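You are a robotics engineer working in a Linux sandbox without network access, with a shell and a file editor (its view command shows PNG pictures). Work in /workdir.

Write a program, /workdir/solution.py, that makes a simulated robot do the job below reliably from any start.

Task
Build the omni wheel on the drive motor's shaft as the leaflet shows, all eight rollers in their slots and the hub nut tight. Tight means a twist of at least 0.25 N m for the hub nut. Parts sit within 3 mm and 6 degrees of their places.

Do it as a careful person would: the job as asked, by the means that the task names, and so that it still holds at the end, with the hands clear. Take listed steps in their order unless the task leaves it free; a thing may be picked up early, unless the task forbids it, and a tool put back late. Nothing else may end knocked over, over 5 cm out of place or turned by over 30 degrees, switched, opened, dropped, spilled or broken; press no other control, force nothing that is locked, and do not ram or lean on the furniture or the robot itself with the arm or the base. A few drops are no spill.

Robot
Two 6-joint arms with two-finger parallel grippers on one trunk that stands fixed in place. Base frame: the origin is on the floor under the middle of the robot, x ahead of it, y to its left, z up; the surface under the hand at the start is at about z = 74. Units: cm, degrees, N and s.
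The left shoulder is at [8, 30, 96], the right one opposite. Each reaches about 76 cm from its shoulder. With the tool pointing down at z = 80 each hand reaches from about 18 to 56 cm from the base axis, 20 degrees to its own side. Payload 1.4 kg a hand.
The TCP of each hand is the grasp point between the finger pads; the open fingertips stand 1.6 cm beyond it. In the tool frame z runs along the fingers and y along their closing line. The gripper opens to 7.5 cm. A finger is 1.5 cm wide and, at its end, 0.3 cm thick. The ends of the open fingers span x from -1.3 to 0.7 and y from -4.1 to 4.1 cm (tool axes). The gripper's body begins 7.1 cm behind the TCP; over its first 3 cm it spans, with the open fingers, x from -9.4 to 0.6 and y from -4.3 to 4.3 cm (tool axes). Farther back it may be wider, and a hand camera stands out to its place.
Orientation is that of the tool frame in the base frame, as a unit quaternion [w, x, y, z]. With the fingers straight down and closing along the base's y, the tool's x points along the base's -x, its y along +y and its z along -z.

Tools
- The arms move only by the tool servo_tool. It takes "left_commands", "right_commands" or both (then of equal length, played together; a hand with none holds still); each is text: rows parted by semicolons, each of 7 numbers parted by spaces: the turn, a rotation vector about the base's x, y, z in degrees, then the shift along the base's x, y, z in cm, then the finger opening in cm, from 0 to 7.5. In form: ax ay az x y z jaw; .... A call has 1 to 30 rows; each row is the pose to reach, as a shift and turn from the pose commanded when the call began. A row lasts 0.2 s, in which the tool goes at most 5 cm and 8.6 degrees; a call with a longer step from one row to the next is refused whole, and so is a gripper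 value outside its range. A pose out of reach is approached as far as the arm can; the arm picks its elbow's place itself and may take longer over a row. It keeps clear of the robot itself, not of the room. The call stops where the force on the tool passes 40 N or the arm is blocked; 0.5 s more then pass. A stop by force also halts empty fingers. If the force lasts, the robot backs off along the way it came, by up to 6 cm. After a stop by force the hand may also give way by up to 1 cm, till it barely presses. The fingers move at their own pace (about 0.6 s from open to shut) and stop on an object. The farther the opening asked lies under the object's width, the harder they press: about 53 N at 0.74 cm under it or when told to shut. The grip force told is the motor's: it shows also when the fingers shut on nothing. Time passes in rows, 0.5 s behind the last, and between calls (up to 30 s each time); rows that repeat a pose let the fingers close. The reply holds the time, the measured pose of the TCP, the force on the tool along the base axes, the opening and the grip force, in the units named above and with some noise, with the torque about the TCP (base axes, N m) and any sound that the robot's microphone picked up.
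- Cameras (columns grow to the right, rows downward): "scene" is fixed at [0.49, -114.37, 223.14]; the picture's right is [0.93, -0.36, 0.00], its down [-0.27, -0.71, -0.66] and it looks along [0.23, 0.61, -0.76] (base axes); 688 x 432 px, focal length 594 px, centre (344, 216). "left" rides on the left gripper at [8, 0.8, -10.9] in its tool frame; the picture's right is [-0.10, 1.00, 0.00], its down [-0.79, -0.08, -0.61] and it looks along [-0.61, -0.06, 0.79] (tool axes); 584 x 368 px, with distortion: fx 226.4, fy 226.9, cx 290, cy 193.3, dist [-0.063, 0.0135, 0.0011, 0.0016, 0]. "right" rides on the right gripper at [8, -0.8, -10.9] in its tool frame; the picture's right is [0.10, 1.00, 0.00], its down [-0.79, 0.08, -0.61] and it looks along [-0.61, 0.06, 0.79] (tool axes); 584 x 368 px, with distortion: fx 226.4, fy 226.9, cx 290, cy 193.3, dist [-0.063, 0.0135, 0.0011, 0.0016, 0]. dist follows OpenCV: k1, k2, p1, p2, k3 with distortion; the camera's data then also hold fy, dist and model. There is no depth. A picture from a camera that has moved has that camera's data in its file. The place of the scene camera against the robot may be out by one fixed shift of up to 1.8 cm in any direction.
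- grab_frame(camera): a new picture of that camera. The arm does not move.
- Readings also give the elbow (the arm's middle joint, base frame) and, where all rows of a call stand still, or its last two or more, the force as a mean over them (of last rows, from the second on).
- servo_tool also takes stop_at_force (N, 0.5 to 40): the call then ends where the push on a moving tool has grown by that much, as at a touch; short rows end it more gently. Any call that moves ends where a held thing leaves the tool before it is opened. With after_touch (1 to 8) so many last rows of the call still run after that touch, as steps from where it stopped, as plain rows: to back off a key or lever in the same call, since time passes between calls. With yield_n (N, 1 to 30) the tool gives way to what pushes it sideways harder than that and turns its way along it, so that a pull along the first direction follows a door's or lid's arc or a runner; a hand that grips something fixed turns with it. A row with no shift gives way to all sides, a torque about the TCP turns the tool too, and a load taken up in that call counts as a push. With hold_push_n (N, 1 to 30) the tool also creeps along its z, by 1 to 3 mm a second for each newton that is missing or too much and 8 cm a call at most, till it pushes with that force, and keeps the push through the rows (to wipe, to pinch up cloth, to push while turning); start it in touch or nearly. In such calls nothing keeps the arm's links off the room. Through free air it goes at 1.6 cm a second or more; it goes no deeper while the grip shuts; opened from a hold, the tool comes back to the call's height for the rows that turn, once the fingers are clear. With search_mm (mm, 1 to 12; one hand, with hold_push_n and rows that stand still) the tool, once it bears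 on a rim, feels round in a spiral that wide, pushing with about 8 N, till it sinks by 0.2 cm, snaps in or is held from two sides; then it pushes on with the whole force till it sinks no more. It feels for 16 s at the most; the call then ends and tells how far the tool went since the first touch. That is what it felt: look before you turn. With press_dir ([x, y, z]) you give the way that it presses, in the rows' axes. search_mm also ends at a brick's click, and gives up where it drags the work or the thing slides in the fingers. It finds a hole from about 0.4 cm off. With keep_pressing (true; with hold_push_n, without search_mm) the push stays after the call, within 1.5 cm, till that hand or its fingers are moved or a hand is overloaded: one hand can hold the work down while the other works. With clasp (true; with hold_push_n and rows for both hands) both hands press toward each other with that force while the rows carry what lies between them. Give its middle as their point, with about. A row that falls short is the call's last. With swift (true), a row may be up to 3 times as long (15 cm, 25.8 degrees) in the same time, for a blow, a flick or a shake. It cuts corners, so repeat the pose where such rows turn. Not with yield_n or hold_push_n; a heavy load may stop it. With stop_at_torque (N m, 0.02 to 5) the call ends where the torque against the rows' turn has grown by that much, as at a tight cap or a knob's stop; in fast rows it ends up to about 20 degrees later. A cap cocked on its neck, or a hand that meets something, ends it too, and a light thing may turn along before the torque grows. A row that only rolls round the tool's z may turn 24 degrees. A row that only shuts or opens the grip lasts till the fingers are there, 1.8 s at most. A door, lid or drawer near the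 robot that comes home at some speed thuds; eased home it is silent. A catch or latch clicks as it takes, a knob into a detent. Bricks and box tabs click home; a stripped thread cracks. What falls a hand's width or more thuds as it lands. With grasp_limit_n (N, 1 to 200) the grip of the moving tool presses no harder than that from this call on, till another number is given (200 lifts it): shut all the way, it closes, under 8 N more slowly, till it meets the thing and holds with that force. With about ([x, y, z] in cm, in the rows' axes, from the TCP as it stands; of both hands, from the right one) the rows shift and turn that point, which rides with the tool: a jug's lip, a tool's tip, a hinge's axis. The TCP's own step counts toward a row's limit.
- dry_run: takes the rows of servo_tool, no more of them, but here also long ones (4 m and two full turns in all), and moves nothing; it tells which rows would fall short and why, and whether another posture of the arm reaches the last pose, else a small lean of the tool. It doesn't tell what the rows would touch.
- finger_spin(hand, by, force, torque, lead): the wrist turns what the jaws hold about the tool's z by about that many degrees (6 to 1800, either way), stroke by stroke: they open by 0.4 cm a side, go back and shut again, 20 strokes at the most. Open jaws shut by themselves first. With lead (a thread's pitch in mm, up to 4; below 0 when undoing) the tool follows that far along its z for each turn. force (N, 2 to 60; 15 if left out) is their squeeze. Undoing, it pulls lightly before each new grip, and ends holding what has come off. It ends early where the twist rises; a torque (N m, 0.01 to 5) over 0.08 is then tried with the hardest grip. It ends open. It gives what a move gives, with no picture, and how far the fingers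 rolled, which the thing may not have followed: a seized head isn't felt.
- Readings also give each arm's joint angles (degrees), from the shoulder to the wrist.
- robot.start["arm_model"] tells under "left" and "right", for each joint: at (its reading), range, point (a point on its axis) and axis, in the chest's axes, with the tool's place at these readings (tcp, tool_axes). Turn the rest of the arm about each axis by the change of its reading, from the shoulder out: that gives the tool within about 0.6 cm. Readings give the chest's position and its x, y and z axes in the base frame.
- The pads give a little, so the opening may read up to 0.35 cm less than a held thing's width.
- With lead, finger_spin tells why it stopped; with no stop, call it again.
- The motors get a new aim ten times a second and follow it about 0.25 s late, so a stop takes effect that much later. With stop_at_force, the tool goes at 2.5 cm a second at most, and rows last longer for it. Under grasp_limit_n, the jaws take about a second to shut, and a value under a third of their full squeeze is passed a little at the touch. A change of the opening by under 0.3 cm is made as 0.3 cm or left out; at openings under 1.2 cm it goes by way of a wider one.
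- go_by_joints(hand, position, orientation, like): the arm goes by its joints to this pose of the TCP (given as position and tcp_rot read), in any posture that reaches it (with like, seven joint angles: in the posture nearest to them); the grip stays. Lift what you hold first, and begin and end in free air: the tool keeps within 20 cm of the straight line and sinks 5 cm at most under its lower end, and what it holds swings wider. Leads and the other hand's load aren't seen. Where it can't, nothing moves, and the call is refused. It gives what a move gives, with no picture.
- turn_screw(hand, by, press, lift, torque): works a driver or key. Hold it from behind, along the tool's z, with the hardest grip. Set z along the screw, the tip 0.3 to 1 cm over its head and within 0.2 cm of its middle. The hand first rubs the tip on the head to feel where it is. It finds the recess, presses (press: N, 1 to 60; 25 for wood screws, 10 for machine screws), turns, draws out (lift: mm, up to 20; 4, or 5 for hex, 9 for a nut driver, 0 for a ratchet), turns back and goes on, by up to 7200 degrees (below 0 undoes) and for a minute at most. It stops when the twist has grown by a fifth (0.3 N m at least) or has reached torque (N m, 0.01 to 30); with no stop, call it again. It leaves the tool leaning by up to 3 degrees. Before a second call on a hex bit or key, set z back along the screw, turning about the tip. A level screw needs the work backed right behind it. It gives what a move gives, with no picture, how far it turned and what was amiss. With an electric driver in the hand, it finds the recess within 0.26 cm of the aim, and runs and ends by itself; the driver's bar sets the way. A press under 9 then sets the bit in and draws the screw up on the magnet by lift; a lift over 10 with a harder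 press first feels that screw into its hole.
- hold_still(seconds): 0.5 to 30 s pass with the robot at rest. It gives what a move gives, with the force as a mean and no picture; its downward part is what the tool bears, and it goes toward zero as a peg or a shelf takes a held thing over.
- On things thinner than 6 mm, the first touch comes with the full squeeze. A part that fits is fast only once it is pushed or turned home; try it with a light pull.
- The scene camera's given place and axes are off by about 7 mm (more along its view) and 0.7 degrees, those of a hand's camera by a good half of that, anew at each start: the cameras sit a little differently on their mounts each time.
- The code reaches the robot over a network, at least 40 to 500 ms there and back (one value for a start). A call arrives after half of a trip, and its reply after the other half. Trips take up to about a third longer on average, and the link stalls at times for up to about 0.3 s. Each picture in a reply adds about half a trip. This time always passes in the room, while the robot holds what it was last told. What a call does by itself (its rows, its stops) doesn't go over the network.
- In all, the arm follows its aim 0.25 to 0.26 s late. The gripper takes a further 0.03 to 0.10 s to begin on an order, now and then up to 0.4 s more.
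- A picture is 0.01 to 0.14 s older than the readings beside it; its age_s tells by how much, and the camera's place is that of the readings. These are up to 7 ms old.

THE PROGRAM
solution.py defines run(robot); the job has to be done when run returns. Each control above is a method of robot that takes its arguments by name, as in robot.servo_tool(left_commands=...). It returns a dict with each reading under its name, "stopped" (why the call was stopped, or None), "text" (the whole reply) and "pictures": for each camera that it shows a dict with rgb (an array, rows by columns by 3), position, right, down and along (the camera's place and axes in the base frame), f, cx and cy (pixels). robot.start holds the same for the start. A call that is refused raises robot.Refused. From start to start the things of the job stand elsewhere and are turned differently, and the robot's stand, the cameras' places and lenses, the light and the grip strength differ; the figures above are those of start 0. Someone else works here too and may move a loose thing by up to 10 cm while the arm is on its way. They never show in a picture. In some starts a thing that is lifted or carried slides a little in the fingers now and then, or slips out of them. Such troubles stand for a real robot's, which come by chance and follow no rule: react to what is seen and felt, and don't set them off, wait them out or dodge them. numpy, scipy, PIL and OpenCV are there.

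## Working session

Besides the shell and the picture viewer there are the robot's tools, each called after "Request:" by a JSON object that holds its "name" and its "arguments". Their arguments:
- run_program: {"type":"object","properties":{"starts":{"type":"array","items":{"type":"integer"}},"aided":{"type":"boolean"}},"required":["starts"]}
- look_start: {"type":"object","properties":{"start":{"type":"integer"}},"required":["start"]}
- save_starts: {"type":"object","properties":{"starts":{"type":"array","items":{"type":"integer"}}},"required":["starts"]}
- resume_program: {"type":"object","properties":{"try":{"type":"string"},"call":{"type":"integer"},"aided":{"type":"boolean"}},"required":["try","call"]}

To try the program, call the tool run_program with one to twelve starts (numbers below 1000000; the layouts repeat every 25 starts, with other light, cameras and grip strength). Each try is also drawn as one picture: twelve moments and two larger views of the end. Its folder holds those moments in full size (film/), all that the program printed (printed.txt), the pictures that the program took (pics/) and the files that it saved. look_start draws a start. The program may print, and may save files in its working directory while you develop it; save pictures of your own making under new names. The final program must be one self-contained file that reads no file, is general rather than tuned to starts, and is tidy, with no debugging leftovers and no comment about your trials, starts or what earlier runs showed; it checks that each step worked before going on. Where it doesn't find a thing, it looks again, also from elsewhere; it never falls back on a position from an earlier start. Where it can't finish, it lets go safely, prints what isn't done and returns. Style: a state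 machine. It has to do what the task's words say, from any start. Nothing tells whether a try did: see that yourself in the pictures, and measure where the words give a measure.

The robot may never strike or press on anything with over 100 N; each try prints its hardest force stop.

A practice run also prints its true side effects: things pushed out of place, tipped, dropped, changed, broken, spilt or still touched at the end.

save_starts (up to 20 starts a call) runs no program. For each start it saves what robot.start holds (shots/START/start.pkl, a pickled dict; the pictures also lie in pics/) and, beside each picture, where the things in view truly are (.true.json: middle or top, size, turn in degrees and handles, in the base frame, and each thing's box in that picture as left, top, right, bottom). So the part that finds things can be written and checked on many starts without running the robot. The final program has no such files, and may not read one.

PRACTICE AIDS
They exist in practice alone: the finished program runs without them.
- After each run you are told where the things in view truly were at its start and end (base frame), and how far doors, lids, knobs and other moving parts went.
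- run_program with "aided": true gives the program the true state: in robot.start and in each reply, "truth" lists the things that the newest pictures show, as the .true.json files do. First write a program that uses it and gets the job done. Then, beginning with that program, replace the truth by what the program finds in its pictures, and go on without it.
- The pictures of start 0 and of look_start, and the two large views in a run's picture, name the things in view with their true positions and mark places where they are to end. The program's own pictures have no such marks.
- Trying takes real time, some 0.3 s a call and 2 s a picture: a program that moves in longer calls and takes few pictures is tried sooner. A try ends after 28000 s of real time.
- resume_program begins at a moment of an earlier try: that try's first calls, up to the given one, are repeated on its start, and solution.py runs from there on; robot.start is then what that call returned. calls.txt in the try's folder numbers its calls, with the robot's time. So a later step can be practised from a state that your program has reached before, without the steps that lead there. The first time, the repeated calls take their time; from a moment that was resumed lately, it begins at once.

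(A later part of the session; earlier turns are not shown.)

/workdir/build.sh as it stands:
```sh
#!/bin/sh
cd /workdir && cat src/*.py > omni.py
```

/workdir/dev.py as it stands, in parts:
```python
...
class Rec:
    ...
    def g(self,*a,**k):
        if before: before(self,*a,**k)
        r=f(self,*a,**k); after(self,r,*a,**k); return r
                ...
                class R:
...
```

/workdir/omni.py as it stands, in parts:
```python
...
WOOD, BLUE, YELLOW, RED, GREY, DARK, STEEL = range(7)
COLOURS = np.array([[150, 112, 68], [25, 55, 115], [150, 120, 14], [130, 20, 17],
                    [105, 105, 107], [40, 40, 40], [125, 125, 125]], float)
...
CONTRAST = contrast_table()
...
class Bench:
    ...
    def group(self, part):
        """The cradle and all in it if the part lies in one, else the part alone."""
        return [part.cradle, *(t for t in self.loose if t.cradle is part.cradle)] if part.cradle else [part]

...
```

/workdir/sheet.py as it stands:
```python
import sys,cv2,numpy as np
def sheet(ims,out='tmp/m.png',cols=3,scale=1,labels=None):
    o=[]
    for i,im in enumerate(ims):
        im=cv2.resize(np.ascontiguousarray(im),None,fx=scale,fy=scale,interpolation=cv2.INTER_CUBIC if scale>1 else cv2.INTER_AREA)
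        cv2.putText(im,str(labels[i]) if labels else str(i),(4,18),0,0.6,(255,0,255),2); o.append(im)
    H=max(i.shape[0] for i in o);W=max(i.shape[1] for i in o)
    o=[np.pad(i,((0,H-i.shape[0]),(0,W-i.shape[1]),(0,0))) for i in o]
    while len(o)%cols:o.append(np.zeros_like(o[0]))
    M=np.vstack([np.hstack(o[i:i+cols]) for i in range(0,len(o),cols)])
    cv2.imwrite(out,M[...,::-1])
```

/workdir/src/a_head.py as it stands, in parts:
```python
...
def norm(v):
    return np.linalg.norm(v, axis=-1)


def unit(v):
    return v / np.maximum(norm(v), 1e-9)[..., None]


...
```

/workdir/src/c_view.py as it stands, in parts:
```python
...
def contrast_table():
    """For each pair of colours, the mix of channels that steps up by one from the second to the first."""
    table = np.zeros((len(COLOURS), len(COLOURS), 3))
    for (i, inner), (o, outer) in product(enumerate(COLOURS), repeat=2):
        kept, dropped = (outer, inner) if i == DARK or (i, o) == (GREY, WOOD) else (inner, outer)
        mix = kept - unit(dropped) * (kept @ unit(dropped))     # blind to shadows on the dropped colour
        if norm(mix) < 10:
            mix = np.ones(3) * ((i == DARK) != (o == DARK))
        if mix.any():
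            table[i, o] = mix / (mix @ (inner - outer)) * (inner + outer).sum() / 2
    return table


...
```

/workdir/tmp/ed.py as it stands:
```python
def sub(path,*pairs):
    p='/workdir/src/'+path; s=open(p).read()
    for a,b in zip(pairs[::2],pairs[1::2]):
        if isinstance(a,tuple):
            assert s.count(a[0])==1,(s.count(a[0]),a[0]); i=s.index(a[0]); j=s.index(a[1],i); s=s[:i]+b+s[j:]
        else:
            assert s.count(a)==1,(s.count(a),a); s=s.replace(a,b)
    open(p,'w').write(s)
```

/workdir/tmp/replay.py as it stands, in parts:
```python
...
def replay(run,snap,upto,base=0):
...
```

```bash
cd /workdir && cat > tmp/t29.py <<'E'
from replay import *
import sys,glob,copy
_r=dev.restore
def rs(p,r):
    b=_r(p,r); b.bench.wall=57
    return b
import replay as R; R.restore=rs
base=CONTRAST.copy()
def variant(a):
    inner,outer=COLOURS[BLUE],COLOURS[WOOD]
    m=base[BLUE,WOOD]; m=m-a*m.mean()
    return m/(m@(inner-outer))*(inner+outer).sum()/2
AS=(0,0.6,1,1.3)
rows=[]
ob=dev._bf
def bf(view,group,others,priors,*a,**k):
    f=ob(view,group,others,priors,*a,**k)
    if group[0].shape is HALF:
        r=[]
        for al in AS:
            omni.CONTRAST[BLUE,WOOD]=variant(al); g=ob(view,group,others,priors[:1],*a,**k); r.append([g.quality,g.evidence/max(g.seen,1),g.bias,*gap(g.pose,f.pose)])
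        omni.CONTRAST[:]=base
        rows.append((kind,r))
    return f
omni.best_fit=bf
for run in sys.argv[1:]:
    S=sorted(glob.glob('/workdir/runs/%s/s0*.pkl'%run)); n0=len(rows)
    for kind,snaps,d in(('loose',[s for s in S if 'choose' in s][:1],10),('wheel',[s for s in S if 'seat' in s][1:9:3],9)):
        for s in snaps:
            s=os.path.basename(s)[:-4]
            try: replay(run,s,int(s[1:5])+d)
            except Exception as e: print('x',type(e))
    for k in('loose','wheel'):
        X=np.array([r for kk,r in rows[n0:] if kk==k])
        if len(X): print(run[-3:],k,len(X),'q',X[:,:,0].mean(0),'minq',X[:,:,0].min(0),'bias',X[:,:,2].mean(0),'d',norm(X[:,:,6:9]).mean(0),'dz',X[:,:,8].mean(0))
E
cd tmp && (python t29.py 045_start120 045_start110 045_start112 045_start114 045_start115 045_start116 & python t29.py 045_start117 045_start118 045_start119 045_start121 045_start122 045_start127; wait)
```

```text
120 loose 3 q [0.9  0.94 0.97 0.97] minq [0.87 0.92 0.94 0.95] bias [0.01 0.01 0.01 0.02] d [0.   0.02 0.02 0.02] dz [ 0.   -0.01 -0.01 -0.02]
120 wheel 6 q [0.78 0.88 0.91 0.91] minq [0.69 0.85 0.87 0.88] bias [0.13 0.06 0.05 0.04] d [0.   0.01 0.01 0.02] dz [ 0.   -0.01 -0.01 -0.01]
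110 loose 2 q [0.92 0.96 0.96 0.97] minq [0.92 0.94 0.96 0.96] bias [-0.07 -0.01  0.01  0.03] d [0.   0.02 0.02 0.02] dz [ 0.   -0.01 -0.01 -0.02]
110 wheel 7 q [0.76 0.91 0.93 0.93] minq [0.69 0.85 0.87 0.87] bias [0.04 0.01 0.02 0.02] d [0.   0.02 0.02 0.02] dz [ 0.   -0.01 -0.01 -0.02]
112 loose 2 q [0.91 0.93 0.95 0.95] minq [0.9  0.92 0.94 0.95] bias [0.06 0.03 0.03 0.02] d [0.   0.01 0.01 0.02] dz [ 0.   -0.   -0.01 -0.01]
112 wheel 6 q [0.74 0.88 0.89 0.89] minq [0.56 0.81 0.81 0.82] bias [ 0.04 -0.03 -0.06 -0.08] d [0.   0.01 0.01 0.01] dz [0.   0.   0.01 0.01]
114 loose 3 q [0.94 0.97 0.98 0.97] minq [0.92 0.94 0.95 0.95] bias [ 0.08  0.03  0.   -0.01] d [0.   0.01 0.01 0.02] dz [ 0.   -0.01 -0.01 -0.01]
114 wheel 10 q [0.68 0.91 0.97 0.97] minq [0.63 0.89 0.95 0.94] bias [ 0.03 -0.08 -0.12 -0.14] d [0.   0.01 0.01 0.02] dz [ 0.   -0.01 -0.01 -0.01]
115 loose 3 q [0.92 0.95 0.96 0.97] minq [0.91 0.95 0.95 0.96] bias [ 0.04  0.02  0.   -0.  ] d [0.   0.01 0.01 0.01] dz [ 0.   -0.   -0.01 -0.01]
115 wheel 6 q [0.71 0.88 0.89 0.88] minq [0.5  0.83 0.82 0.82] bias [-0.02 -0.05 -0.06 -0.07] d [0.   0.01 0.02 0.02] dz [0.   0.01 0.01 0.01]
116 loose 2 q [0.76 0.94 0.97 0.96] minq [0.76 0.93 0.96 0.96] bias [-0.05  0.05  0.08  0.07] d [0.01 0.02 0.03 0.03] dz [ 0.   -0.01 -0.01 -0.01]
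116 wheel 7 q [0.7  0.88 0.91 0.91] minq [0.6  0.86 0.86 0.87] bias [-0.   -0.03  0.01  0.01] d [0.   0.02 0.02 0.02] dz [ 0.   -0.01 -0.01 -0.01]
117 loose 4 q [0.87 0.95 0.95 0.96] minq [0.77 0.92 0.93 0.93] bias [ 0.03 -0.03 -0.04 -0.05] d [0.   0.01 0.01 0.01] dz [ 0.   -0.   -0.01 -0.01]
117 wheel 8 q [0.69 0.85 0.88 0.88] minq [0.49 0.8  0.83 0.82] bias [ 0.03 -0.04 -0.05 -0.06] d [0.   0.01 0.01 0.02] dz [0. 0. 0. 0.]
118 loose 2 q [0.93 0.98 0.97 0.98] minq [0.93 0.97 0.97 0.98] bias [-0.03  0.03  0.04  0.05] d [0.   0.01 0.02 0.02] dz [ 0.   -0.01 -0.02 -0.02]
118 wheel 8 q [0.72 0.88 0.92 0.92] minq [0.53 0.84 0.87 0.87] bias [0.02 0.04 0.07 0.06] d [0.   0.01 0.01 0.01] dz [-0. -0. -0. -0.]
119 loose 4 q [0.85 0.93 0.95 0.96] minq [0.7  0.91 0.94 0.94] bias [ 0.02 -0.02 -0.03 -0.03] d [0.   0.01 0.01 0.02] dz [ 0.   -0.01 -0.01 -0.01]
119 wheel 7 q [0.68 0.86 0.88 0.88] minq [0.57 0.79 0.82 0.82] bias [ 0.06 -0.   -0.   -0.01] d [0.   0.01 0.02 0.02] dz [ 0.   -0.   -0.01 -0.01]
121 loose 3 q [0.74 0.91 0.94 0.9 ] minq [0.65 0.89 0.9  0.86] bias [-0.02  0.06  0.07  0.05] d [0.   0.02 0.03 0.03] dz [-0.  0.  0.  0.]
121 wheel 4 q [0.73 0.92 0.97 0.97] minq [0.68 0.9  0.93 0.93] bias [0.02 0.03 0.03 0.03] d [0.   0.02 0.02 0.02] dz [ 0.   -0.01 -0.01 -0.01]
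122 loose 4 q [0.87 0.95 0.97 0.98] minq [0.65 0.91 0.95 0.96] bias [0.11 0.04 0.02 0.  ] d [0.   0.01 0.01 0.01] dz [ 0.   -0.01 -0.01 -0.01]
122 wheel 6 q [0.87 0.92 0.93 0.93] minq [0.82 0.88 0.88 0.88] bias [0.08 0.08 0.07 0.07] d [0.   0.01 0.01 0.01] dz [ 0. -0. -0. -0.]
127 loose 4 q [0.85 0.94 0.96 0.96] minq [0.81 0.92 0.95 0.94] bias [ 0.   -0.01 -0.01 -0.  ] d [0.   0.01 0.01 0.02] dz [ 0.   -0.01 -0.01 -0.01]
127 wheel 7 q [0.79 0.9  0.92 0.92] minq [0.76 0.86 0.88 0.87] bias [ 0.07 -0.02 -0.05 -0.07] d [0.   0.01 0.02 0.02] dz [ 0.   -0.   -0.01 -0.01]
```

```bash
cd /workdir && python - <<'E'
from dbg import *
N='WOOD BLUE YELLOW RED GREY DARK STEEL'.split(); Y=np.array([.3,.59,.11])
for i in range(1,7):
    print(N[i].ljust(7),' '.join('%s %5.2f(%4.2f)'%(N[o][:3],(CONTRAST[i,o].sum()*(Y@(COLOURS[i]-COLOURS[o])))/max(CONTRAST[i,o]@(COLOURS[i]-COLOURS[o]),1e-9),CONTRAST[i,o].sum()) for o in range(7)))
E
```

```text
BLUE    WOO -0.35(1.39) BLU  0.00(0.00) YEL -0.51(1.90) RED -0.00(1.67) GRE  0.01(-0.06) DAR -0.00(-0.00) STE  0.00(-0.00)
YELLOW  WOO  0.01(-2.52) BLU  0.33(1.22) YEL  0.00(0.00) RED  0.52(1.80) GRE  0.00(0.04) DAR  0.00(0.00) STE  0.00(-0.00)
RED     WOO  0.35(-1.33) BLU  0.00(1.12) YEL  0.04(-0.13) RED  0.00(0.00) GRE -0.00(0.02) DAR  0.00(0.00) STE  0.00(-0.00)
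GREY    WOO  0.00(-0.07) BLU  0.51(2.46) YEL -0.11(2.80) RED  0.49(2.28) GRE  0.00(0.00) DAR  0.99(3.33) STE -0.00(0.00)
DARK    WOO  0.00(-0.00) BLU -0.00(0.00) YEL -0.00(0.00) RED  0.00(-0.00) GRE  0.99(-3.33) DAR  0.00(0.00) STE  1.00(-2.91)
STEEL   WOO  0.05(2.82) BLU  0.58(2.28) YEL  0.06(2.64) RED  0.58(2.17) GRE  0.00(0.00) DAR  1.00(2.91) STE  0.00(0.00)
```

```bash
cd /workdir/tmp && cat > e1.py <<'E'
from ed import sub
sub('c_view.py','''        mix = kept - unit(dropped) * (kept @ unit(dropped))     # blind to shadows on the dropped colour
        if norm(mix) < 10:
            mix = np.ones(3) * ((i == DARK) != (o == DARK))
        if mix.any():
''','''        if i == BLUE:
            dropped = np.ones(3)        # else the step in brightness would work against the step in colour
        mix = kept - unit(dropped) * (kept @ unit(dropped))     # blind to shadows on the dropped colour
        if norm(mix) < 10:
            mix = np.ones(3) * ((i == DARK) != (o == DARK))
        if i != o and mix.any():
''')
E
python e1.py && cd .. && ./build.sh && cd tmp && python t27.py 045_start120 s0139_seat 147 | head -3; cat t14.py; grep -n "" ../runs/045_start118/dev.txt | grep -i -A28 "SEARCH" | head -90
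```

```text
0.8676706675209064 279.74425506570265 279.2952536334926
(1, 2) 7 [-0.15  0.05  0.69]
(1, 0) 197 [-0.3   0.11  0.52]
import sys; sys.path.insert(0,'/workdir')
from dbg import *
import glob,re
variant=sys.argv[1]
src=open('/workdir/omni.py').read()
i=src.index('    def measure'); j=src.index('    def linearise')
line="slope = np.where(self.signed[:, None], slope, np.abs(slope) * (reach <= 2))"
extra=''
if 'B' in variant: extra+="; slope=np.where((self.mix.any(1)&(np.ptp(self.mix,axis=1)<1e-6))[:,None]&(self.shape is CRADLE),np.maximum(slope,-0.7*slope),slope)"
if 'E' in variant: extra+="; slope=np.where((self.mix.any(1)&(np.ptp(self.mix,axis=1)<1e-6))[:,None],np.maximum(slope,-0.7*slope),slope)"
if 'A' in variant: extra+="; gw=(abs(self.mix-CONTRAST[GREY,WOOD]).sum(1)<1e-6)[:,None]; s2=2*gaussian_filter1d((rgb[...,0]-rgb[...,2])*4/light.mean(1,keepdims=True),1.2,axis=1,order=1); slope=np.where(gw,np.sqrt(np.maximum(slope,0)*np.maximum(s2,0)),slope)"
if 'D' in variant: omni.CONTRAST[GREY,WOOD]=omni.CONTRAST[DARK,WOOD]*(COLOURS[GREY]+COLOURS[WOOD]).sum()/(COLOURS[DARK]+COLOURS[WOOD]).sum()
code=src[i:j].replace(line,line+extra)
ns=dict(vars(omni)); exec('class X:\n'+code,ns); Fit.measure=ns['X'].measure
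_ls=omni.least_squares; cost=[]
def ls(*a,**k):
    r=_ls(*a,**k); cost.append((r.cost,(len(r.fun)-24)//6)); return r
omni.least_squares=ls
NAMES={HALF:'slotted wheel half',COVER:'wheel cover',NUT:'hub nut',CRADLE:'roller cradle',MOTOR:'motor'}
out=[]
for run in sorted(glob.glob('/workdir/runs/043_*')):
    n=int(re.search(r'CHOOSE @(\d+)',open(run+'/dev.txt').read())[1])
    b,views=logged_views(run+'/calls.pkl',n)
    def sight(views, shapes, sigma=spread(5, 2)):
        return [fit for view in views for shape in shapes for fit in sightings(view, new_group(shape), [], sigma)]
    large=(MOTOR,HALF,COVER,CRADLE)
    fits=sight(views[:8],large); b.bench.map_out(b.arms,views,fits)
    fits+=sight(views[8:],large); b.bench.map_out(b.arms,views,fits)
    b.bench.map_out(b.arms,views,fits+sight(views,[NUT],spread([1,1,8],.3)))
    T=truth(int(run[-3:])); P=[];Q=[]
    for t in b.bench.things():
        if t.shape is ROLLER: continue
        c=[x for x in T if NAMES[t.shape] in x['name']]
        if c:
            c=min(c,key=lambda x:norm(np.array(x['centre'][:2])-t.place[:2]))
            if norm(np.array(c['centre'][:2])-t.place[:2])<4: P.append(t.place[:2]); Q.append(c['centre'][:2])
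    P=np.array(P);Q=np.array(Q); P-=P.mean(0);Q-=Q.mean(0); u,s,vt=np.linalg.svd(P.T@Q); e=norm(P@u@vt-Q)
    print(variant,run[-3:],'cost %.0f n %d per %.2f'%(*cost[-1],cost[-1][0]/cost[-1][1]),'rms %.2f (%d)'%(np.sqrt((e**2).mean()),len(e)),'motor q %.2f cradle q %.2f'%tuple(np.mean([f.quality for f in fits if f.shape is s]) for s in (MOTOR,CRADLE)),len(b.bench.missing),flush=True)
    out.append((cost[-1][0]/cost[-1][1],cost[-1][1],np.sqrt((e**2).mean())))
print(variant,'mean',np.mean(out,0))
486:SEARCH @331 t=593
487:   sweep 332 f[0.2, -0.7, -1.3] w6.61 tw0.00
488:   fit 333 cover q0.92 n153 e117 b-0.13 [-0.11 0.46 -1.15 7.74 -2.31 -0.19] x2
489:   sweep 334 f[1.5, 0.0, 0.6] w6.61 tw0.01
490:   fit 335 cover q0.90 n278 e200 b-0.14 [-0.70 1.71 -0.23 -1.40 -0.48 -1.19] x2
491:   fit 335 cover q0.91 n278 e202 b-0.12 [-0.10 0.34 0.02 0.01 0.00 -0.02] x2
492:   fit 335 cover q0.74 n284 e133 b-0.13 [-87.91 -156.66 5.85 0.04 0.01 0.77] x2
493:CHOOSE @335 t=598
494:** SETBACK 335 no hand can get at the cover
495:RECOVER @335 t=598
496:   relax 336 f[2.4, 0.6, 0.6] w6.61 tw0.00
497:   glide 337 f[1.4, -0.2, -1.1] w6.61 tw0.02
498:CHOOSE @337 t=602
499:SEARCH @337 t=602
500:   sweep 338 f[1.1, 0.5, -0.6] w6.61 tw0.00
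501:   fit 339 cover q0.90 n182 e131 b-0.15 [0.81 -2.19 0.17 1.41 0.46 1.22] x2
502:   sweep 340 f[-0.8, -0.7, 0.5] w6.61 tw0.04
503:   fit 341 cover q0.88 n291 e207 b0.01 [0.01 0.77 0.08 -0.23 -0.00 -0.05] 
504:   fit 341 cover q0.89 n291 e209 b0.03 [-0.02 0.20 -0.03 -0.00 0.00 0.00] x2
505:   fit 341 cover q0.75 n295 e148 b0.01 [-20.62 -178.66 0.68 0.01 -0.01 0.78] x2
506:CHOOSE @341 t=608
507: job right cover [66.03 -14.89 73.77] -> cover cost 3.8 lean 35 roll 0
508:FETCH @341 t=608
509:   sweep 342 f[0.5, -0.8, 0.9] w6.61 tw-0.02
510:   fit 343 cover q0.93 n320 e257 b0.07 [0.02 -0.09 -0.26 -0.15 -0.22 -0.03] 
511:   glide 344 f[0.5, 0.0, 0.9] w6.61 tw-0.02
512:   fit 345 cover q0.90 n327 e271 b0.18 [-0.09 0.01 -0.16 -0.03 -0.01 0.02] 
513:   trim 345 f[0.5, 0.0, 0.9] w6.61 tw-0.02
514:   glide 346 f[-0.3, 1.1, -0.3] w6.61 tw0.00
515:   trim 347 f[0.0, 0.1, 0.0] w6.61 tw0.02
516:   shut 348 f[-0.8, -0.8, 2.5] w5.07 tw-0.01
517:   glide 349 f[0.3, -0.7, -1.9] w5.07 tw0.01
518:   fit 350 cover q0.90 n285 e196 b0.35 [0.00 0.23 -0.15 0.03 -0.00 0.02] 
519:CARRY @350 t=621
520:   sweep 351 off[-0.41 0.42 6.05] rot[0.36 0.21 0.42] f[0.2, 1.7, -1.3] w5.07 tw0.06
521:   fit 352 cover q0.85 n281 e163 b0.38 [0.08 0.07 0.05 0.01 -0.00 -0.00] 
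522:   fit 352 slotted half q0.76 n303 e144 b-0.05 [0.54 0.38 -0.24 0.17 -0.22 0.12] 
523:   => seen off[-0.61 0.70 5.91] rot[-0.10 -0.10 0.70] f[0.2, 1.7, -1.3] w5.07 tw0.06
524:SEAT @352 t=625
525:   glide 353 off[-0.49 -0.25 2.12] rot[3.81 -3.48 0.08] f[1.3, 3.1, -0.7] w5.07 tw0.00
526:   fit 354 cover q0.81 n278 e177 b0.64 [-0.19 0.10 -0.05 -0.03 0.01 -0.01] 
527:   fit 354 slotted half q0.75 n258 e107 b0.15 [-0.37 -0.35 0.15 -0.24 0.09 0.00] 
```

Request:
{"name": "run_program", "arguments": {"starts": [123,124,125,126,128,129,134,136,138,139,145,146]}}

```text
start 123: the program ran to its end; ended at 1192 s after 592 calls; force stops 0; side effects: none; picture: runs/048_start123/film.png
truly, at the start (base frame, cm): slotted wheel half middle [51.6, 17.4, 75.4], turned 71.0 degrees; wheel cover middle [56.7, -19.1, 74.9], turned 145.0 degrees; roller middle [42.9, 36.7, 76.1], turned -85.0 degrees; roller middle [47.4, 37.1, 76.1], turned -85.0 degrees; roller middle [52.0, 37.5, 76.1], turned -85.0 degrees; roller middle [56.6, 37.8, 76.1], turned -85.0 degrees; roller middle [40.9, -35.5, 76.1], turned -85.0 degrees; roller middle [45.5, -35.1, 76.1], turned -85.0 degrees; roller middle [50.1, -34.7, 76.1], turned -85.0 degrees; roller middle [54.7, -34.3, 76.1], turned -85.0 degrees; hub nut middle [62.8, -37.1, 74.9], turned -80.0 degrees; roller cradle middle [49.8, 37.3, 75.1], turned -85.0 degrees; roller cradle middle [47.9, -34.9, 75.1], turned -85.0 degrees
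truly, at the end (base frame, cm): slotted wheel half middle [54.5, 0.0, 83.2], turned 0.0 degrees; wheel cover middle [54.5, 0.0, 83.9], turned 90.0 degrees; roller middle [60.5, 0.1, 82.6], turned 90.0 degrees; roller middle [54.5, 6.0, 82.6], turned -180.0 degrees; roller middle [58.7, 4.3, 82.6], turned 135.0 degrees; roller middle [50.3, 4.2, 82.6], turned -135.0 degrees; roller middle [54.5, -6.0, 82.6], turned 1.0 degrees; roller middle [50.3, -4.3, 82.6], turned -45.0 degrees; roller middle [48.5, -0.1, 82.6], turned -90.0 degrees; roller middle [58.8, -4.2, 82.6], turned 45.0 degrees; hub nut middle [54.5, 0.0, 85.7], turned -127.0 degrees; roller cradle middle [47.7, -34.9, 75.1], turned -85.0 degrees; roller cradle middle [49.7, 37.3, 75.1], turned -85.0 degrees
@86 Setback: the roller cannot be seated as it is held
The wheel is built and its nut is tight.
half:1/1/1 roller:8/8/8 cover:1/1/1 nut:1/1/1 real 900 s

start 124: the program ran to its end; ended at 1187 s after 569 calls; force stops 0; side effects: none; picture: runs/048_start124/film.png
truly, at the start (base frame, cm): slotted wheel half middle [59.2, 13.9, 75.4], turned -139.0 degrees; wheel cover middle [57.1, -16.6, 74.9], turned 137.0 degrees; roller middle [36.7, 35.3, 76.1], turned -115.0 degrees; roller middle [40.9, 33.3, 76.1], turned -115.0 degrees; roller middle [45.1, 31.4, 76.1], turned -115.0 degrees; roller middle [49.2, 29.4, 76.1], turned -115.0 degrees; roller middle [40.4, -35.1, 76.1], turned -119.0 degrees; roller middle [44.4, -37.4, 76.1], turned -119.0 degrees; roller middle [48.4, -39.6, 76.1], turned -119.0 degrees; roller middle [52.5, -41.8, 76.1], turned -119.0 degrees; hub nut middle [34.3, -12.8, 74.9], turned 132.0 degrees; roller cradle middle [43.0, 32.3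, 75.1], turned -115.0 degrees; roller cradle middle [46.5, -38.5, 75.1], turned -119.0 degrees
truly, at the end (base frame, cm): slotted wheel half middle [49.5, -5.0, 83.2], turned -180.0 degrees; wheel cover middle [57.1, -16.6, 74.9], turned 137.0 degrees; roller middle [45.3, -0.8, 82.6], turned -134.0 degrees; roller middle [53.7, -0.7, 82.6], turned 135.0 degrees; roller middle [49.4, 1.0, 82.6], turned -179.0 degrees; roller middle [45.4, -9.3, 82.6], turned 135.0 degrees; roller middle [49.6, -11.0, 82.6], turned -180.0 degrees; roller middle [53.8, -9.3, 82.6], turned -135.0 degrees; roller middle [55.5, -4.9, 82.6], turned -90.0 degrees; hub nut middle [34.3, -12.8, 74.9], turned 132.0 degrees; roller cradle middle [46.4, -38.5, 75.1], turned -119.0 degrees; wheel leaflet middle [82.4, -5.7, 87.3], turned -88.0 degrees; roller cradle middle [42.9, 32.4, 75.1], turned -116.0 degrees
@270 Setback: the roller slipped out of the fingers
@290 Setback: the roller is not where it was
@365 Setback: the roller is not to be seen
@431 Setback: the roller is not to be seen
@500 Setback: the roller is not to be seen
@569 
                       ~~~~~^^
  File "/workdir/omni.py", line 1348, in run
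    state = state()
  File "/workdir/dev.py", line 33, in g
    r=f(self,*a,**k); after(self,r,*a,**k); return r
  File "/workdir/omni.py", line 1432, in search
    raise Setback('the %s is not to be seen' % group[0].shape.name)
          ~~~~~~~^^^^^^^^^^^^^^^^^^^^^^^^^^^^^^^^^^^^^^^^^^^^^^^^^^
  File "/workdir/dev.py", line 106, in si
    if SEEN[-4:]==[a]*4 and 'slipped' not in a[0]: raise RuntimeError('repeats')
                                                   ^^^^^^^^^^^^^^^^^^^^^^^^^^^^^
RuntimeError: repeats

half:2/1/1 roller:7/7/7 cover:0/0/0 nut:0/0/0 real 967 s

start 125: the program ran to its end; ended at 1056 s after 487 calls; force stops 0; side effects: none; picture: runs/048_start125/film.png
truly, at the start (base frame, cm): slotted wheel half middle [33.3, 2.2, 75.4], turned 32.0 degrees; wheel cover middle [40.1, -18.3, 74.9], turned 173.0 degrees; roller middle [53.7, 25.2, 76.1], turned -68.0 degrees; roller middle [58.0, 27.0, 76.1], turned -68.0 degrees; roller middle [62.2, 28.7, 76.1], turned -68.0 degrees; roller middle [66.5, 30.5, 76.1], turned -68.0 degrees; roller middle [41.7, -32.3, 76.1], turned -110.0 degrees; roller middle [46.0, -33.9, 76.1], turned -110.0 degrees; roller middle [50.4, -35.5, 76.1], turned -110.0 degrees; roller middle [54.7, -37.1, 76.1], turned -110.0 degrees; hub nut middle [56.4, -16.0, 74.9], turned 150.0 degrees; roller cradle middle [48.2, -34.8, 75.1], turned -110.0 degrees; roller cradle middle [60.1, 27.9, 75.1], turned -68.0 degrees
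truly, at the end (base frame, cm): slotted wheel half middle [49.5, -5.0, 83.2], turned -1.0 degrees; wheel cover middle [49.5, -5.1, 83.9], turned 89.0 degrees; roller middle [45.3, -0.7, 82.6], turned -136.0 degrees; roller middle [43.5, -5.0, 82.6], turned -91.0 degrees; roller middle [49.6, 1.0, 82.6], turned -1.0 degrees; roller middle [53.8, -0.8, 82.6], turned -46.0 degrees; roller middle [53.7, -9.3, 82.6], turned -135.0 degrees; roller middle [49.4, -11.0, 82.6], turned 179.0 degrees; roller middle [55.5, -5.1, 82.6], turned -91.0 degrees; roller middle [45.2, -9.3, 82.6], turned 134.0 degrees; hub nut middle [49.5, -5.0, 85.7], turned 5.0 degrees; roller cradle middle [48.2, -34.7, 75.1], turned -110.0 degrees
The wheel is built and its nut is tight.
half:1/1/1 roller:8/8/8 cover:1/1/1 nut:1/1/1 real 823 s

start 126: the program ran to its end; ended at 1094 s after 486 calls; force stops 0; side effects: none; picture: runs/048_start126/film.png
truly, at the start (base frame, cm): slotted wheel half middle [39.2, 33.7, 75.4], turned -34.0 degrees; wheel cover middle [48.4, -1.4, 74.9], turned 17.0 degrees; roller middle [37.0, 51.1, 76.1], turned -86.0 degrees; roller middle [41.6, 51.4, 76.1], turned -86.0 degrees; roller middle [46.1, 51.7, 76.1], turned -86.0 degrees; roller middle [50.7, 52.0, 76.1], turned -86.0 degrees; roller middle [46.0, -22.1, 76.1], turned -78.0 degrees; roller middle [50.5, -21.2, 76.1], turned -78.0 degrees; roller middle [55.1, -20.2, 76.1], turned -78.0 degrees; roller middle [59.6, -19.3, 76.1], turned -78.0 degrees; hub nut middle [51.2, -34.4, 74.9], turned 37.0 degrees; roller cradle middle [52.9, -20.7, 75.1], turned -78.0 degrees; roller cradle middle [43.9, 51.6, 75.1], turned -86.0 degrees; link middle [34.0, -71.0,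 75.9], turned -90.0 degrees; parts board middle [39.7, -71.0, 74.8], turned -90.0 degrees; tape measure middle [83.0, -32.0, 77.3], turned -65.0 degrees
truly, at the end (base frame, cm): slotted wheel half middle [44.5, 15.0, 83.2], turned -90.0 degrees; wheel cover middle [44.5, 15.0, 83.9], turned -90.0 degrees; roller middle [40.3, 19.2, 82.6], turned -135.0 degrees; roller middle [44.5, 21.0, 82.6], turned 180.0 degrees; roller middle [48.8, 19.2, 82.6], turned 135.0 degrees; roller middle [50.5, 15.0, 82.6], turned 90.0 degrees; roller middle [48.8, 10.8, 82.6], turned -135.0 degrees; roller middle [44.5, 9.0, 82.6], turned -179.0 degrees; roller middle [38.6, 15.0, 82.6], turned -90.0 degrees; roller middle [40.3, 10.8, 82.6], turned 135.0 degrees; hub nut middle [44.5, 15.0, 85.7], turned 51.0 degrees; roller cradle middle [43.8, 51.6, 75.1], turned -86.0 degrees; link middle [34.0, -71.0, 75.9], turned -90.0 degrees; parts board middle [39.7, -71.0, 74.8], turned -90.0 degrees; roller cradle middle [53.0, -20.7, 75.1], turned -78.0 degrees
The wheel is built and its nut is tight.
half:1/1/1 roller:8/8/8 cover:1/1/1 nut:1/1/1 real 855 s

start 128: the program ran to its end; ended at 1030 s after 473 calls; force stops 0; side effects: none; picture: runs/048_start128/film.png
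truly, at the start (base frame, cm): slotted wheel half middle [59.5, 25.5, 75.4], turned -84.0 degrees; wheel cover middle [55.4, -4.0, 74.9], turned -160.0 degrees; roller middle [48.5, 45.0, 76.1], turned -89.0 degrees; roller middle [53.1, 45.0, 76.1], turned -89.0 degrees; roller middle [57.7, 45.1, 76.1], turned -89.0 degrees; roller middle [62.3, 45.2, 76.1], turned -89.0 degrees; roller middle [39.1, -20.3, 76.1], turned -89.0 degrees; roller middle [43.7, -20.2, 76.1], turned -89.0 degrees; roller middle [48.3, -20.1, 76.1], turned -89.0 degrees; roller middle [52.9, -20.0, 76.1], turned -89.0 degrees; hub nut middle [35.7, 0.3, 74.9], turned -150.0 degrees; roller cradle middle [46.0, -20.1, 75.1], turned -89.0 degrees; roller cradle middle [55.5, 45.1, 75.1], turned -89.0 degrees
truly, at the end (base frame, cm): slotted wheel half middle [49.5, 10.0, 83.2], turned -91.0 degrees; wheel cover middle [49.5, 10.0, 83.9], turned 179.0 degrees; roller middle [45.3, 14.3, 82.6], turned -136.0 degrees; roller middle [49.6, 16.0, 82.6], turned 179.0 degrees; roller middle [53.8, 14.2, 82.6], turned 135.0 degrees; roller middle [55.5, 9.9, 82.6], turned 89.0 degrees; roller middle [53.7, 5.7, 82.6], turned -135.0 degrees; roller middle [49.5, 4.0, 82.6], turned 179.0 degrees; roller middle [45.2, 5.8, 82.6], turned 134.0 degrees; roller middle [43.5, 10.1, 82.6], turned -91.0 degrees; hub nut middle [49.5, 10.0, 85.7], turned 170.0 degrees; roller cradle middle [55.2, 45.1, 75.1], turned -89.0 degrees; roller cradle middle [45.9, -20.1, 75.1], turned -89.0 degrees
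The wheel is built and its nut is tight.
half:1/1/1 roller:9/8/8 cover:1/1/1 nut:1/1/1 real 831 s

start 129: the program ran to its end; ended at 1032 s after 489 calls; force stops 0; side effects: none; picture: runs/048_start129/film.png
truly, at the start (base frame, cm): slotted wheel half middle [53.6, 33.1, 75.4], turned -145.0 degrees; wheel cover middle [50.2, -5.8, 74.9], turned 146.0 degrees; roller middle [34.7, 54.6, 76.1], turned -118.0 degrees; roller middle [38.8, 52.5, 76.1], turned -118.0 degrees; roller middle [42.9, 50.3, 76.1], turned -118.0 degrees; roller middle [46.9, 48.1, 76.1], turned -118.0 degrees; roller middle [48.4, -25.0, 76.1], turned -95.0 degrees; roller middle [53.0, -25.5, 76.1], turned -95.0 degrees; roller middle [57.6, -25.9, 76.1], turned -95.0 degrees; roller middle [62.1, -26.4, 76.1], turned -95.0 degrees; hub nut middle [34.0, 15.2, 74.9], turned 19.0 degrees; roller cradle middle [55.3, -25.7, 75.1], turned -95.0 degrees; roller cradle middle [40.9, 51.4, 75.1], turned -118.0 degrees; parts board middle [44.7, -71.0, 74.8], turned -90.0 degrees
truly, at the end (base frame, cm): slotted wheel half middle [49.5, 15.0, 83.2], turned 178.0 degrees; wheel cover middle [49.5, 15.0, 83.9], turned 88.0 degrees; roller middle [55.5, 14.8, 82.6], turned 89.0 degrees; roller middle [45.4, 19.4, 82.6], turned -136.0 degrees; roller middle [49.7, 21.0, 82.6], turned 178.0 degrees; roller middle [53.9, 19.1, 82.6], turned 134.0 degrees; roller middle [49.3, 9.0, 82.6], turned 178.0 degrees; roller middle [43.5, 15.2, 82.6], turned -92.0 degrees; roller middle [53.7, 10.7, 82.6], turned -137.0 degrees; roller middle [45.1, 10.9, 82.6], turned -47.0 degrees; hub nut middle [49.5, 15.0, 85.7], turned -13.0 degrees; roller cradle middle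 [40.7, 51.4, 75.1], turned -118.0 degrees; link middle [39.0, -71.0, 75.9], turned -90.0 degrees; parts board middle [44.7, -71.0, 74.8], turned -90.0 degrees; roller cradle middle [54.9, -25.7, 75.1], turned -96.0 degrees
The wheel is built and its nut is tight.
half:1/1/1 roller:9/8/8 cover:1/1/1 nut:1/1/1 real 761 s

start 134: the program ran to its end; ended at 1095 s after 488 calls; force stops 0; side effects: none; picture: runs/048_start134/film.png
truly, at the start (base frame, cm): slotted wheel half middle [51.5, 13.4, 75.4], turned -30.0 degrees; wheel cover middle [41.7, -20.0, 74.9], turned -149.0 degrees; roller middle [35.0, 28.6, 76.1], turned -84.0 degrees; roller middle [39.6, 29.0, 76.1], turned -84.0 degrees; roller middle [44.2, 29.5, 76.1], turned -84.0 degrees; roller middle [48.8, 29.9, 76.1], turned -84.0 degrees; roller middle [47.3, -42.8, 76.1], turned -94.0 degrees; roller middle [51.9, -43.0, 76.1], turned -94.0 degrees; roller middle [56.5, -43.3, 76.1], turned -94.0 degrees; roller middle [61.1, -43.6, 76.1], turned -94.0 degrees; hub nut middle [64.8, -33.9, 74.9], turned -20.0 degrees; roller cradle middle [42.0, 29.3, 75.1], turned -84.0 degrees; roller cradle middle [54.3, -43.2, 75.1], turned -94.0 degrees
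truly, at the end (base frame, cm): slotted wheel half middle [49.5, -5.0, 83.2], turned -90.0 degrees; wheel cover middle [49.5, -5.0, 83.9], turned -90.0 degrees; roller middle [49.5, 1.0, 82.6], turned 180.0 degrees; roller middle [43.5, -5.1, 82.6], turned 90.0 degrees; roller middle [45.3, -0.8, 82.6], turned -135.0 degrees; roller middle [53.8, -0.8, 82.6], turned 134.0 degrees; roller middle [55.5, -5.0, 82.6], turned 90.0 degrees; roller middle [53.7, -9.3, 82.6], turned 45.0 degrees; roller middle [49.5, -11.0, 82.6], turned 0.0 degrees; roller middle [45.3, -9.3, 82.6], turned -45.0 degrees; hub nut middle [49.5, -5.0, 85.7], turned -53.0 degrees; roller cradle middle [41.8, 29.3, 75.1], turned -84.0 degrees; roller cradle middle [54.0, -43.2, 75.1], turned -94.0 degrees
The wheel is built and its nut is tight.
half:1/1/1 roller:8/8/8 cover:1/1/1 nut:2/1/1 real 832 s

start 136: the program ran to its end; ended at 1223 s after 503 calls; force stops 0; side effects: none; picture: runs/048_start136/film.png
truly, at the start (base frame, cm): slotted wheel half middle [34.9, 17.9, 75.4], turned 31.0 degrees; wheel cover middle [60.8, -8.0, 74.9], turned -19.0 degrees; roller middle [42.8, 37.7, 76.1], turned -85.0 degrees; roller middle [47.4, 38.1, 76.1], turned -85.0 degrees; roller middle [52.0, 38.5, 76.1], turned -85.0 degrees; roller middle [56.6, 39.0, 76.1], turned -85.0 degrees; roller middle [34.5, -18.7, 76.1], turned -93.0 degrees; roller middle [39.1, -18.9, 76.1], turned -93.0 degrees; roller middle [43.7, -19.1, 76.1], turned -93.0 degrees; roller middle [48.3, -19.3, 76.1], turned -93.0 degrees; hub nut middle [44.7, -31.4, 74.9], turned 84.0 degrees; roller cradle middle [41.5, -19.0, 75.1], turned -93.0 degrees; roller cradle middle [49.8,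 38.3, 75.1], turned -85.0 degrees
truly, at the end (base frame, cm): slotted wheel half middle [49.5, 5.0, 83.2], turned 0.0 degrees; wheel cover middle [49.5, 5.0, 83.9], turned 0.0 degrees; roller middle [53.8, 9.2, 82.6], turned 135.0 degrees; roller middle [55.5, 5.0, 82.6], turned 90.0 degrees; roller middle [45.3, 9.3, 82.6], turned -135.0 degrees; roller middle [49.5, 11.0, 82.6], turned 180.0 degrees; roller middle [53.8, 0.8, 82.6], turned -135.0 degrees; roller middle [49.5, -1.0, 82.6], turned -180.0 degrees; roller middle [45.3, 0.8, 82.6], turned 135.0 degrees; roller middle [43.5, 5.0, 82.6], turned -90.0 degrees; hub nut middle [49.5, 5.0, 85.7], turned 35.0 degrees; roller cradle middle [49.7, 38.3, 75.1], turned -85.0 degrees; roller cradle middle [41.5, -19.0, 75.1], turned -93.0 degrees
@311 Setback: the right arm cannot reach there
The wheel is built and its nut is tight.
half:1/1/1 roller:10/8/8 cover:1/1/1 nut:1/1/1 real 904 s

start 138: the program ran to its end; ended at 1107 s after 522 calls; force stops 0; side effects: none; picture: runs/048_start138/film.png
truly, at the start (base frame, cm): slotted wheel half middle [49.3, 16.7, 75.4], turned 83.0 degrees; wheel cover middle [33.5, -4.8, 74.9], turned -32.0 degrees; roller middle [50.2, 33.3, 76.1], turned -105.0 degrees; roller middle [54.7, 32.1, 76.1], turned -105.0 degrees; roller middle [59.1, 30.9, 76.1], turned -105.0 degrees; roller middle [63.5, 29.7, 76.1], turned -105.0 degrees; roller middle [37.1, -37.5, 76.1], turned -114.0 degrees; roller middle [41.3, -39.4, 76.1], turned -114.0 degrees; roller middle [45.5, -41.2, 76.1], turned -114.0 degrees; roller middle [49.8, -43.1, 76.1], turned -114.0 degrees; hub nut middle [47.3, -16.5, 74.9], turned -170.0 degrees; roller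 cradle middle [43.5, -40.3, 75.1], turned -114.0 degrees; roller cradle middle [56.9, 31.5, 75.1], turned -105.0 degrees
truly, at the end (base frame, cm): slotted wheel half middle [49.5, 0.0, 83.2], turned 180.0 degrees; wheel cover middle [49.5, 0.0, 83.9], turned -90.0 degrees; roller middle [45.3, 4.3, 82.6], turned -135.0 degrees; roller middle [49.6, 6.0, 82.6], turned 180.0 degrees; roller middle [53.8, 4.3, 82.6], turned 135.0 degrees; roller middle [55.5, 0.0, 82.6], turned 90.0 degrees; roller middle [53.7, -4.3, 82.6], turned -135.0 degrees; roller middle [49.6, -6.0, 82.6], turned 179.0 degrees; hub nut middle [49.5, 0.0, 85.7], turned -160.0 degrees; roller cradle middle [43.4, -40.3, 75.1], turned -114.0 degrees; roller cradle middle [56.7, 31.6, 75.1], turned -105.0 degrees
The wheel is built and its nut is tight.
half:2/1/1 roller:8/8/8 cover:1/1/1 nut:1/1/1 real 863 s

start 139: the program ran to its end; ended at 1052 s after 495 calls; force stops 0; side effects: none; picture: runs/048_start139/film.png
truly, at the start (base frame, cm): slotted wheel half middle [47.9, 21.8, 75.4], turned -135.0 degrees; wheel cover middle [59.1, -14.3, 74.9], turned -94.0 degrees; roller middle [49.3, 37.8, 76.1], turned -96.0 degrees; roller middle [53.9, 37.3, 76.1], turned -96.0 degrees; roller middle [58.5, 36.8, 76.1], turned -96.0 degrees; roller middle [63.0, 36.4, 76.1], turned -96.0 degrees; roller middle [44.2, -40.0, 76.1], turned -100.0 degrees; roller middle [48.8, -40.8, 76.1], turned -100.0 degrees; roller middle [53.3, -41.6, 76.1], turned -100.0 degrees; roller middle [57.8, -42.4, 76.1], turned -100.0 degrees; hub nut middle [44.0, -17.7, 74.9], turned 77.0 degrees; roller cradle middle [56.2, 37.1, 75.1], turned -96.0 degrees; roller cradle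 middle [51.1, -41.2, 75.1], turned -100.0 degrees
truly, at the end (base frame, cm): slotted wheel half middle [49.5, 0.0, 83.2], turned -180.0 degrees; wheel cover middle [49.5, 0.0, 83.9], turned -90.0 degrees; roller middle [45.3, 4.2, 82.6], turned -135.0 degrees; roller middle [53.7, 4.2, 82.6], turned 135.0 degrees; roller middle [55.5, 0.1, 82.6], turned 90.0 degrees; roller middle [49.5, 6.0, 82.6], turned -180.0 degrees; roller middle [49.5, -6.0, 82.6], turned -180.0 degrees; roller middle [53.7, -4.2, 82.6], turned -135.0 degrees; roller middle [45.3, -4.3, 82.6], turned 135.0 degrees; roller middle [43.5, 0.0, 82.6], turned -90.0 degrees; hub nut middle [49.5, 0.0, 85.7], turned 77.0 degrees; roller cradle middle [50.9, -41.2, 75.1], turned -100.0 degrees; roller cradle middle [56.1, 37.1, 75.1], turned -96.0 degrees
The wheel is built and its nut is tight.
half:2/1/1 roller:8/8/8 cover:1/1/1 nut:1/1/1 real 836 s

start 145: the program ran to its end; ended at 1142 s after 501 calls; force stops 0; side effects: none; picture: runs/048_start145/film.png
truly, at the start (base frame, cm): slotted wheel half middle [33.7, 34.1, 75.4], turned -15.0 degrees; wheel cover middle [55.0, 5.6, 74.9], turned -177.0 degrees; roller middle [30.0, 53.2, 76.1], turned -109.0 degrees; roller middle [34.3, 51.7, 76.1], turned -109.0 degrees; roller middle [38.7, 50.2, 76.1], turned -109.0 degrees; roller middle [43.0, 48.7, 76.1], turned -109.0 degrees; roller middle [36.0, -19.6, 76.1], turned -55.0 degrees; roller middle [39.8, -16.9, 76.1], turned -55.0 degrees; roller middle [43.6, -14.3, 76.1], turned -55.0 degrees; roller middle [47.3, -11.7, 76.1], turned -55.0 degrees; hub nut middle [44.5, -28.5, 74.9], turned -179.0 degrees; roller cradle middle [41.7, -15.6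, 75.1], turned -55.0 degrees; roller cradle middle [36.6, 50.9, 75.1], turned -109.0 degrees; parts board middle [39.7, -71.0, 74.8], turned -90.0 degrees; tape measure middle [83.0, -32.0, 77.3], turned -65.0 degrees
truly, at the end (base frame, cm): slotted wheel half middle [44.5, 15.0, 83.2], turned -91.0 degrees; wheel cover middle [44.5, 15.0, 83.9], turned 179.0 degrees; roller middle [48.7, 10.7, 82.6], turned -136.0 degrees; roller middle [40.4, 19.3, 82.6], turned -136.0 degrees; roller middle [48.8, 19.2, 82.6], turned 134.0 degrees; roller middle [50.5, 14.9, 82.6], turned 89.0 degrees; roller middle [44.6, 21.0, 82.6], turned -1.0 degrees; roller middle [44.5, 9.0, 82.6], turned 179.0 degrees; roller middle [38.5, 15.1, 82.6], turned -91.0 degrees; roller middle [40.2, 10.9, 82.6], turned 134.0 degrees; hub nut middle [44.5, 15.0, 85.7], turned -162.0 degrees; roller cradle middle [36.6, 50.9, 75.1], turned -109.0 degrees; link middle [34.0, -71.0, 75.9], turned -90.0 degrees; roller cradle middle [41.9, -15.3, 75.1], turned -56.0 degrees; parts board middle [39.7, -71.0, 74.8], turned -90.0 degrees
The wheel is built and its nut is tight.
half:2/1/1 roller:10/8/8 cover:1/1/1 nut:1/1/1 real 917 s

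start 146: the program ran to its end; ended at 1156 s after 571 calls; force stops 0; side effects: none; picture: runs/048_start146/film.png
truly, at the start (base frame, cm): slotted wheel half middle [34.7, 9.1, 75.4], turned -23.0 degrees; wheel cover middle [53.5, -12.8, 74.9], turned -47.0 degrees; roller middle [44.1, 39.0, 76.1], turned -128.0 degrees; roller middle [47.7, 36.2, 76.1], turned -128.0 degrees; roller middle [51.4, 33.3, 76.1], turned -128.0 degrees; roller middle [55.0, 30.5, 76.1], turned -128.0 degrees; roller middle [46.4, -35.7, 76.1], turned -111.0 degrees; roller middle [50.7, -37.4, 76.1], turned -111.0 degrees; roller middle [55.0, -39.0, 76.1], turned -111.0 degrees; roller middle [59.3, -40.6, 76.1], turned -111.0 degrees; hub nut middle [30.2, -30.1, 74.9], turned -25.0 degrees; roller cradle middle [49.6, 34.7, 75.1], turned -128.0 degrees; roller cradle middle [52.9, -38.2, 75.1], turned -111.0 degrees
truly, at the end (base frame, cm): slotted wheel half middle [49.5, 0.0, 83.2], turned 91.0 degrees; wheel cover middle [49.5, 0.0, 83.9], turned -89.0 degrees; roller middle [53.6, 4.3, 82.6], turned 136.0 degrees; roller middle [55.5, 0.1, 82.6], turned 91.0 degrees; roller middle [49.4, 6.0, 82.6], turned -179.0 degrees; roller middle [45.3, -4.3, 82.6], turned -44.0 degrees; roller middle [49.6, -6.0, 82.6], turned -179.0 degrees; roller middle [53.8, -4.2, 82.6], turned -134.0 degrees; roller middle [43.5, -0.1, 82.6], turned -89.0 degrees; roller middle [45.2, 4.2, 82.6], turned -134.0 degrees; hub nut middle [49.5, 0.0, 85.7], turned -102.0 degrees; roller cradle middle [49.5, 34.8, 75.1], turned -128.0 degrees; roller cradle middle [52.5, -38.1, 75.1], turned -111.0 degrees
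@144 Setback: the roller slipped out of the fingers
The wheel is built and its nut is tight.
half:2/2/1 roller:9/8/8 cover:1/1/1 nut:1/1/1 real 903 s
```

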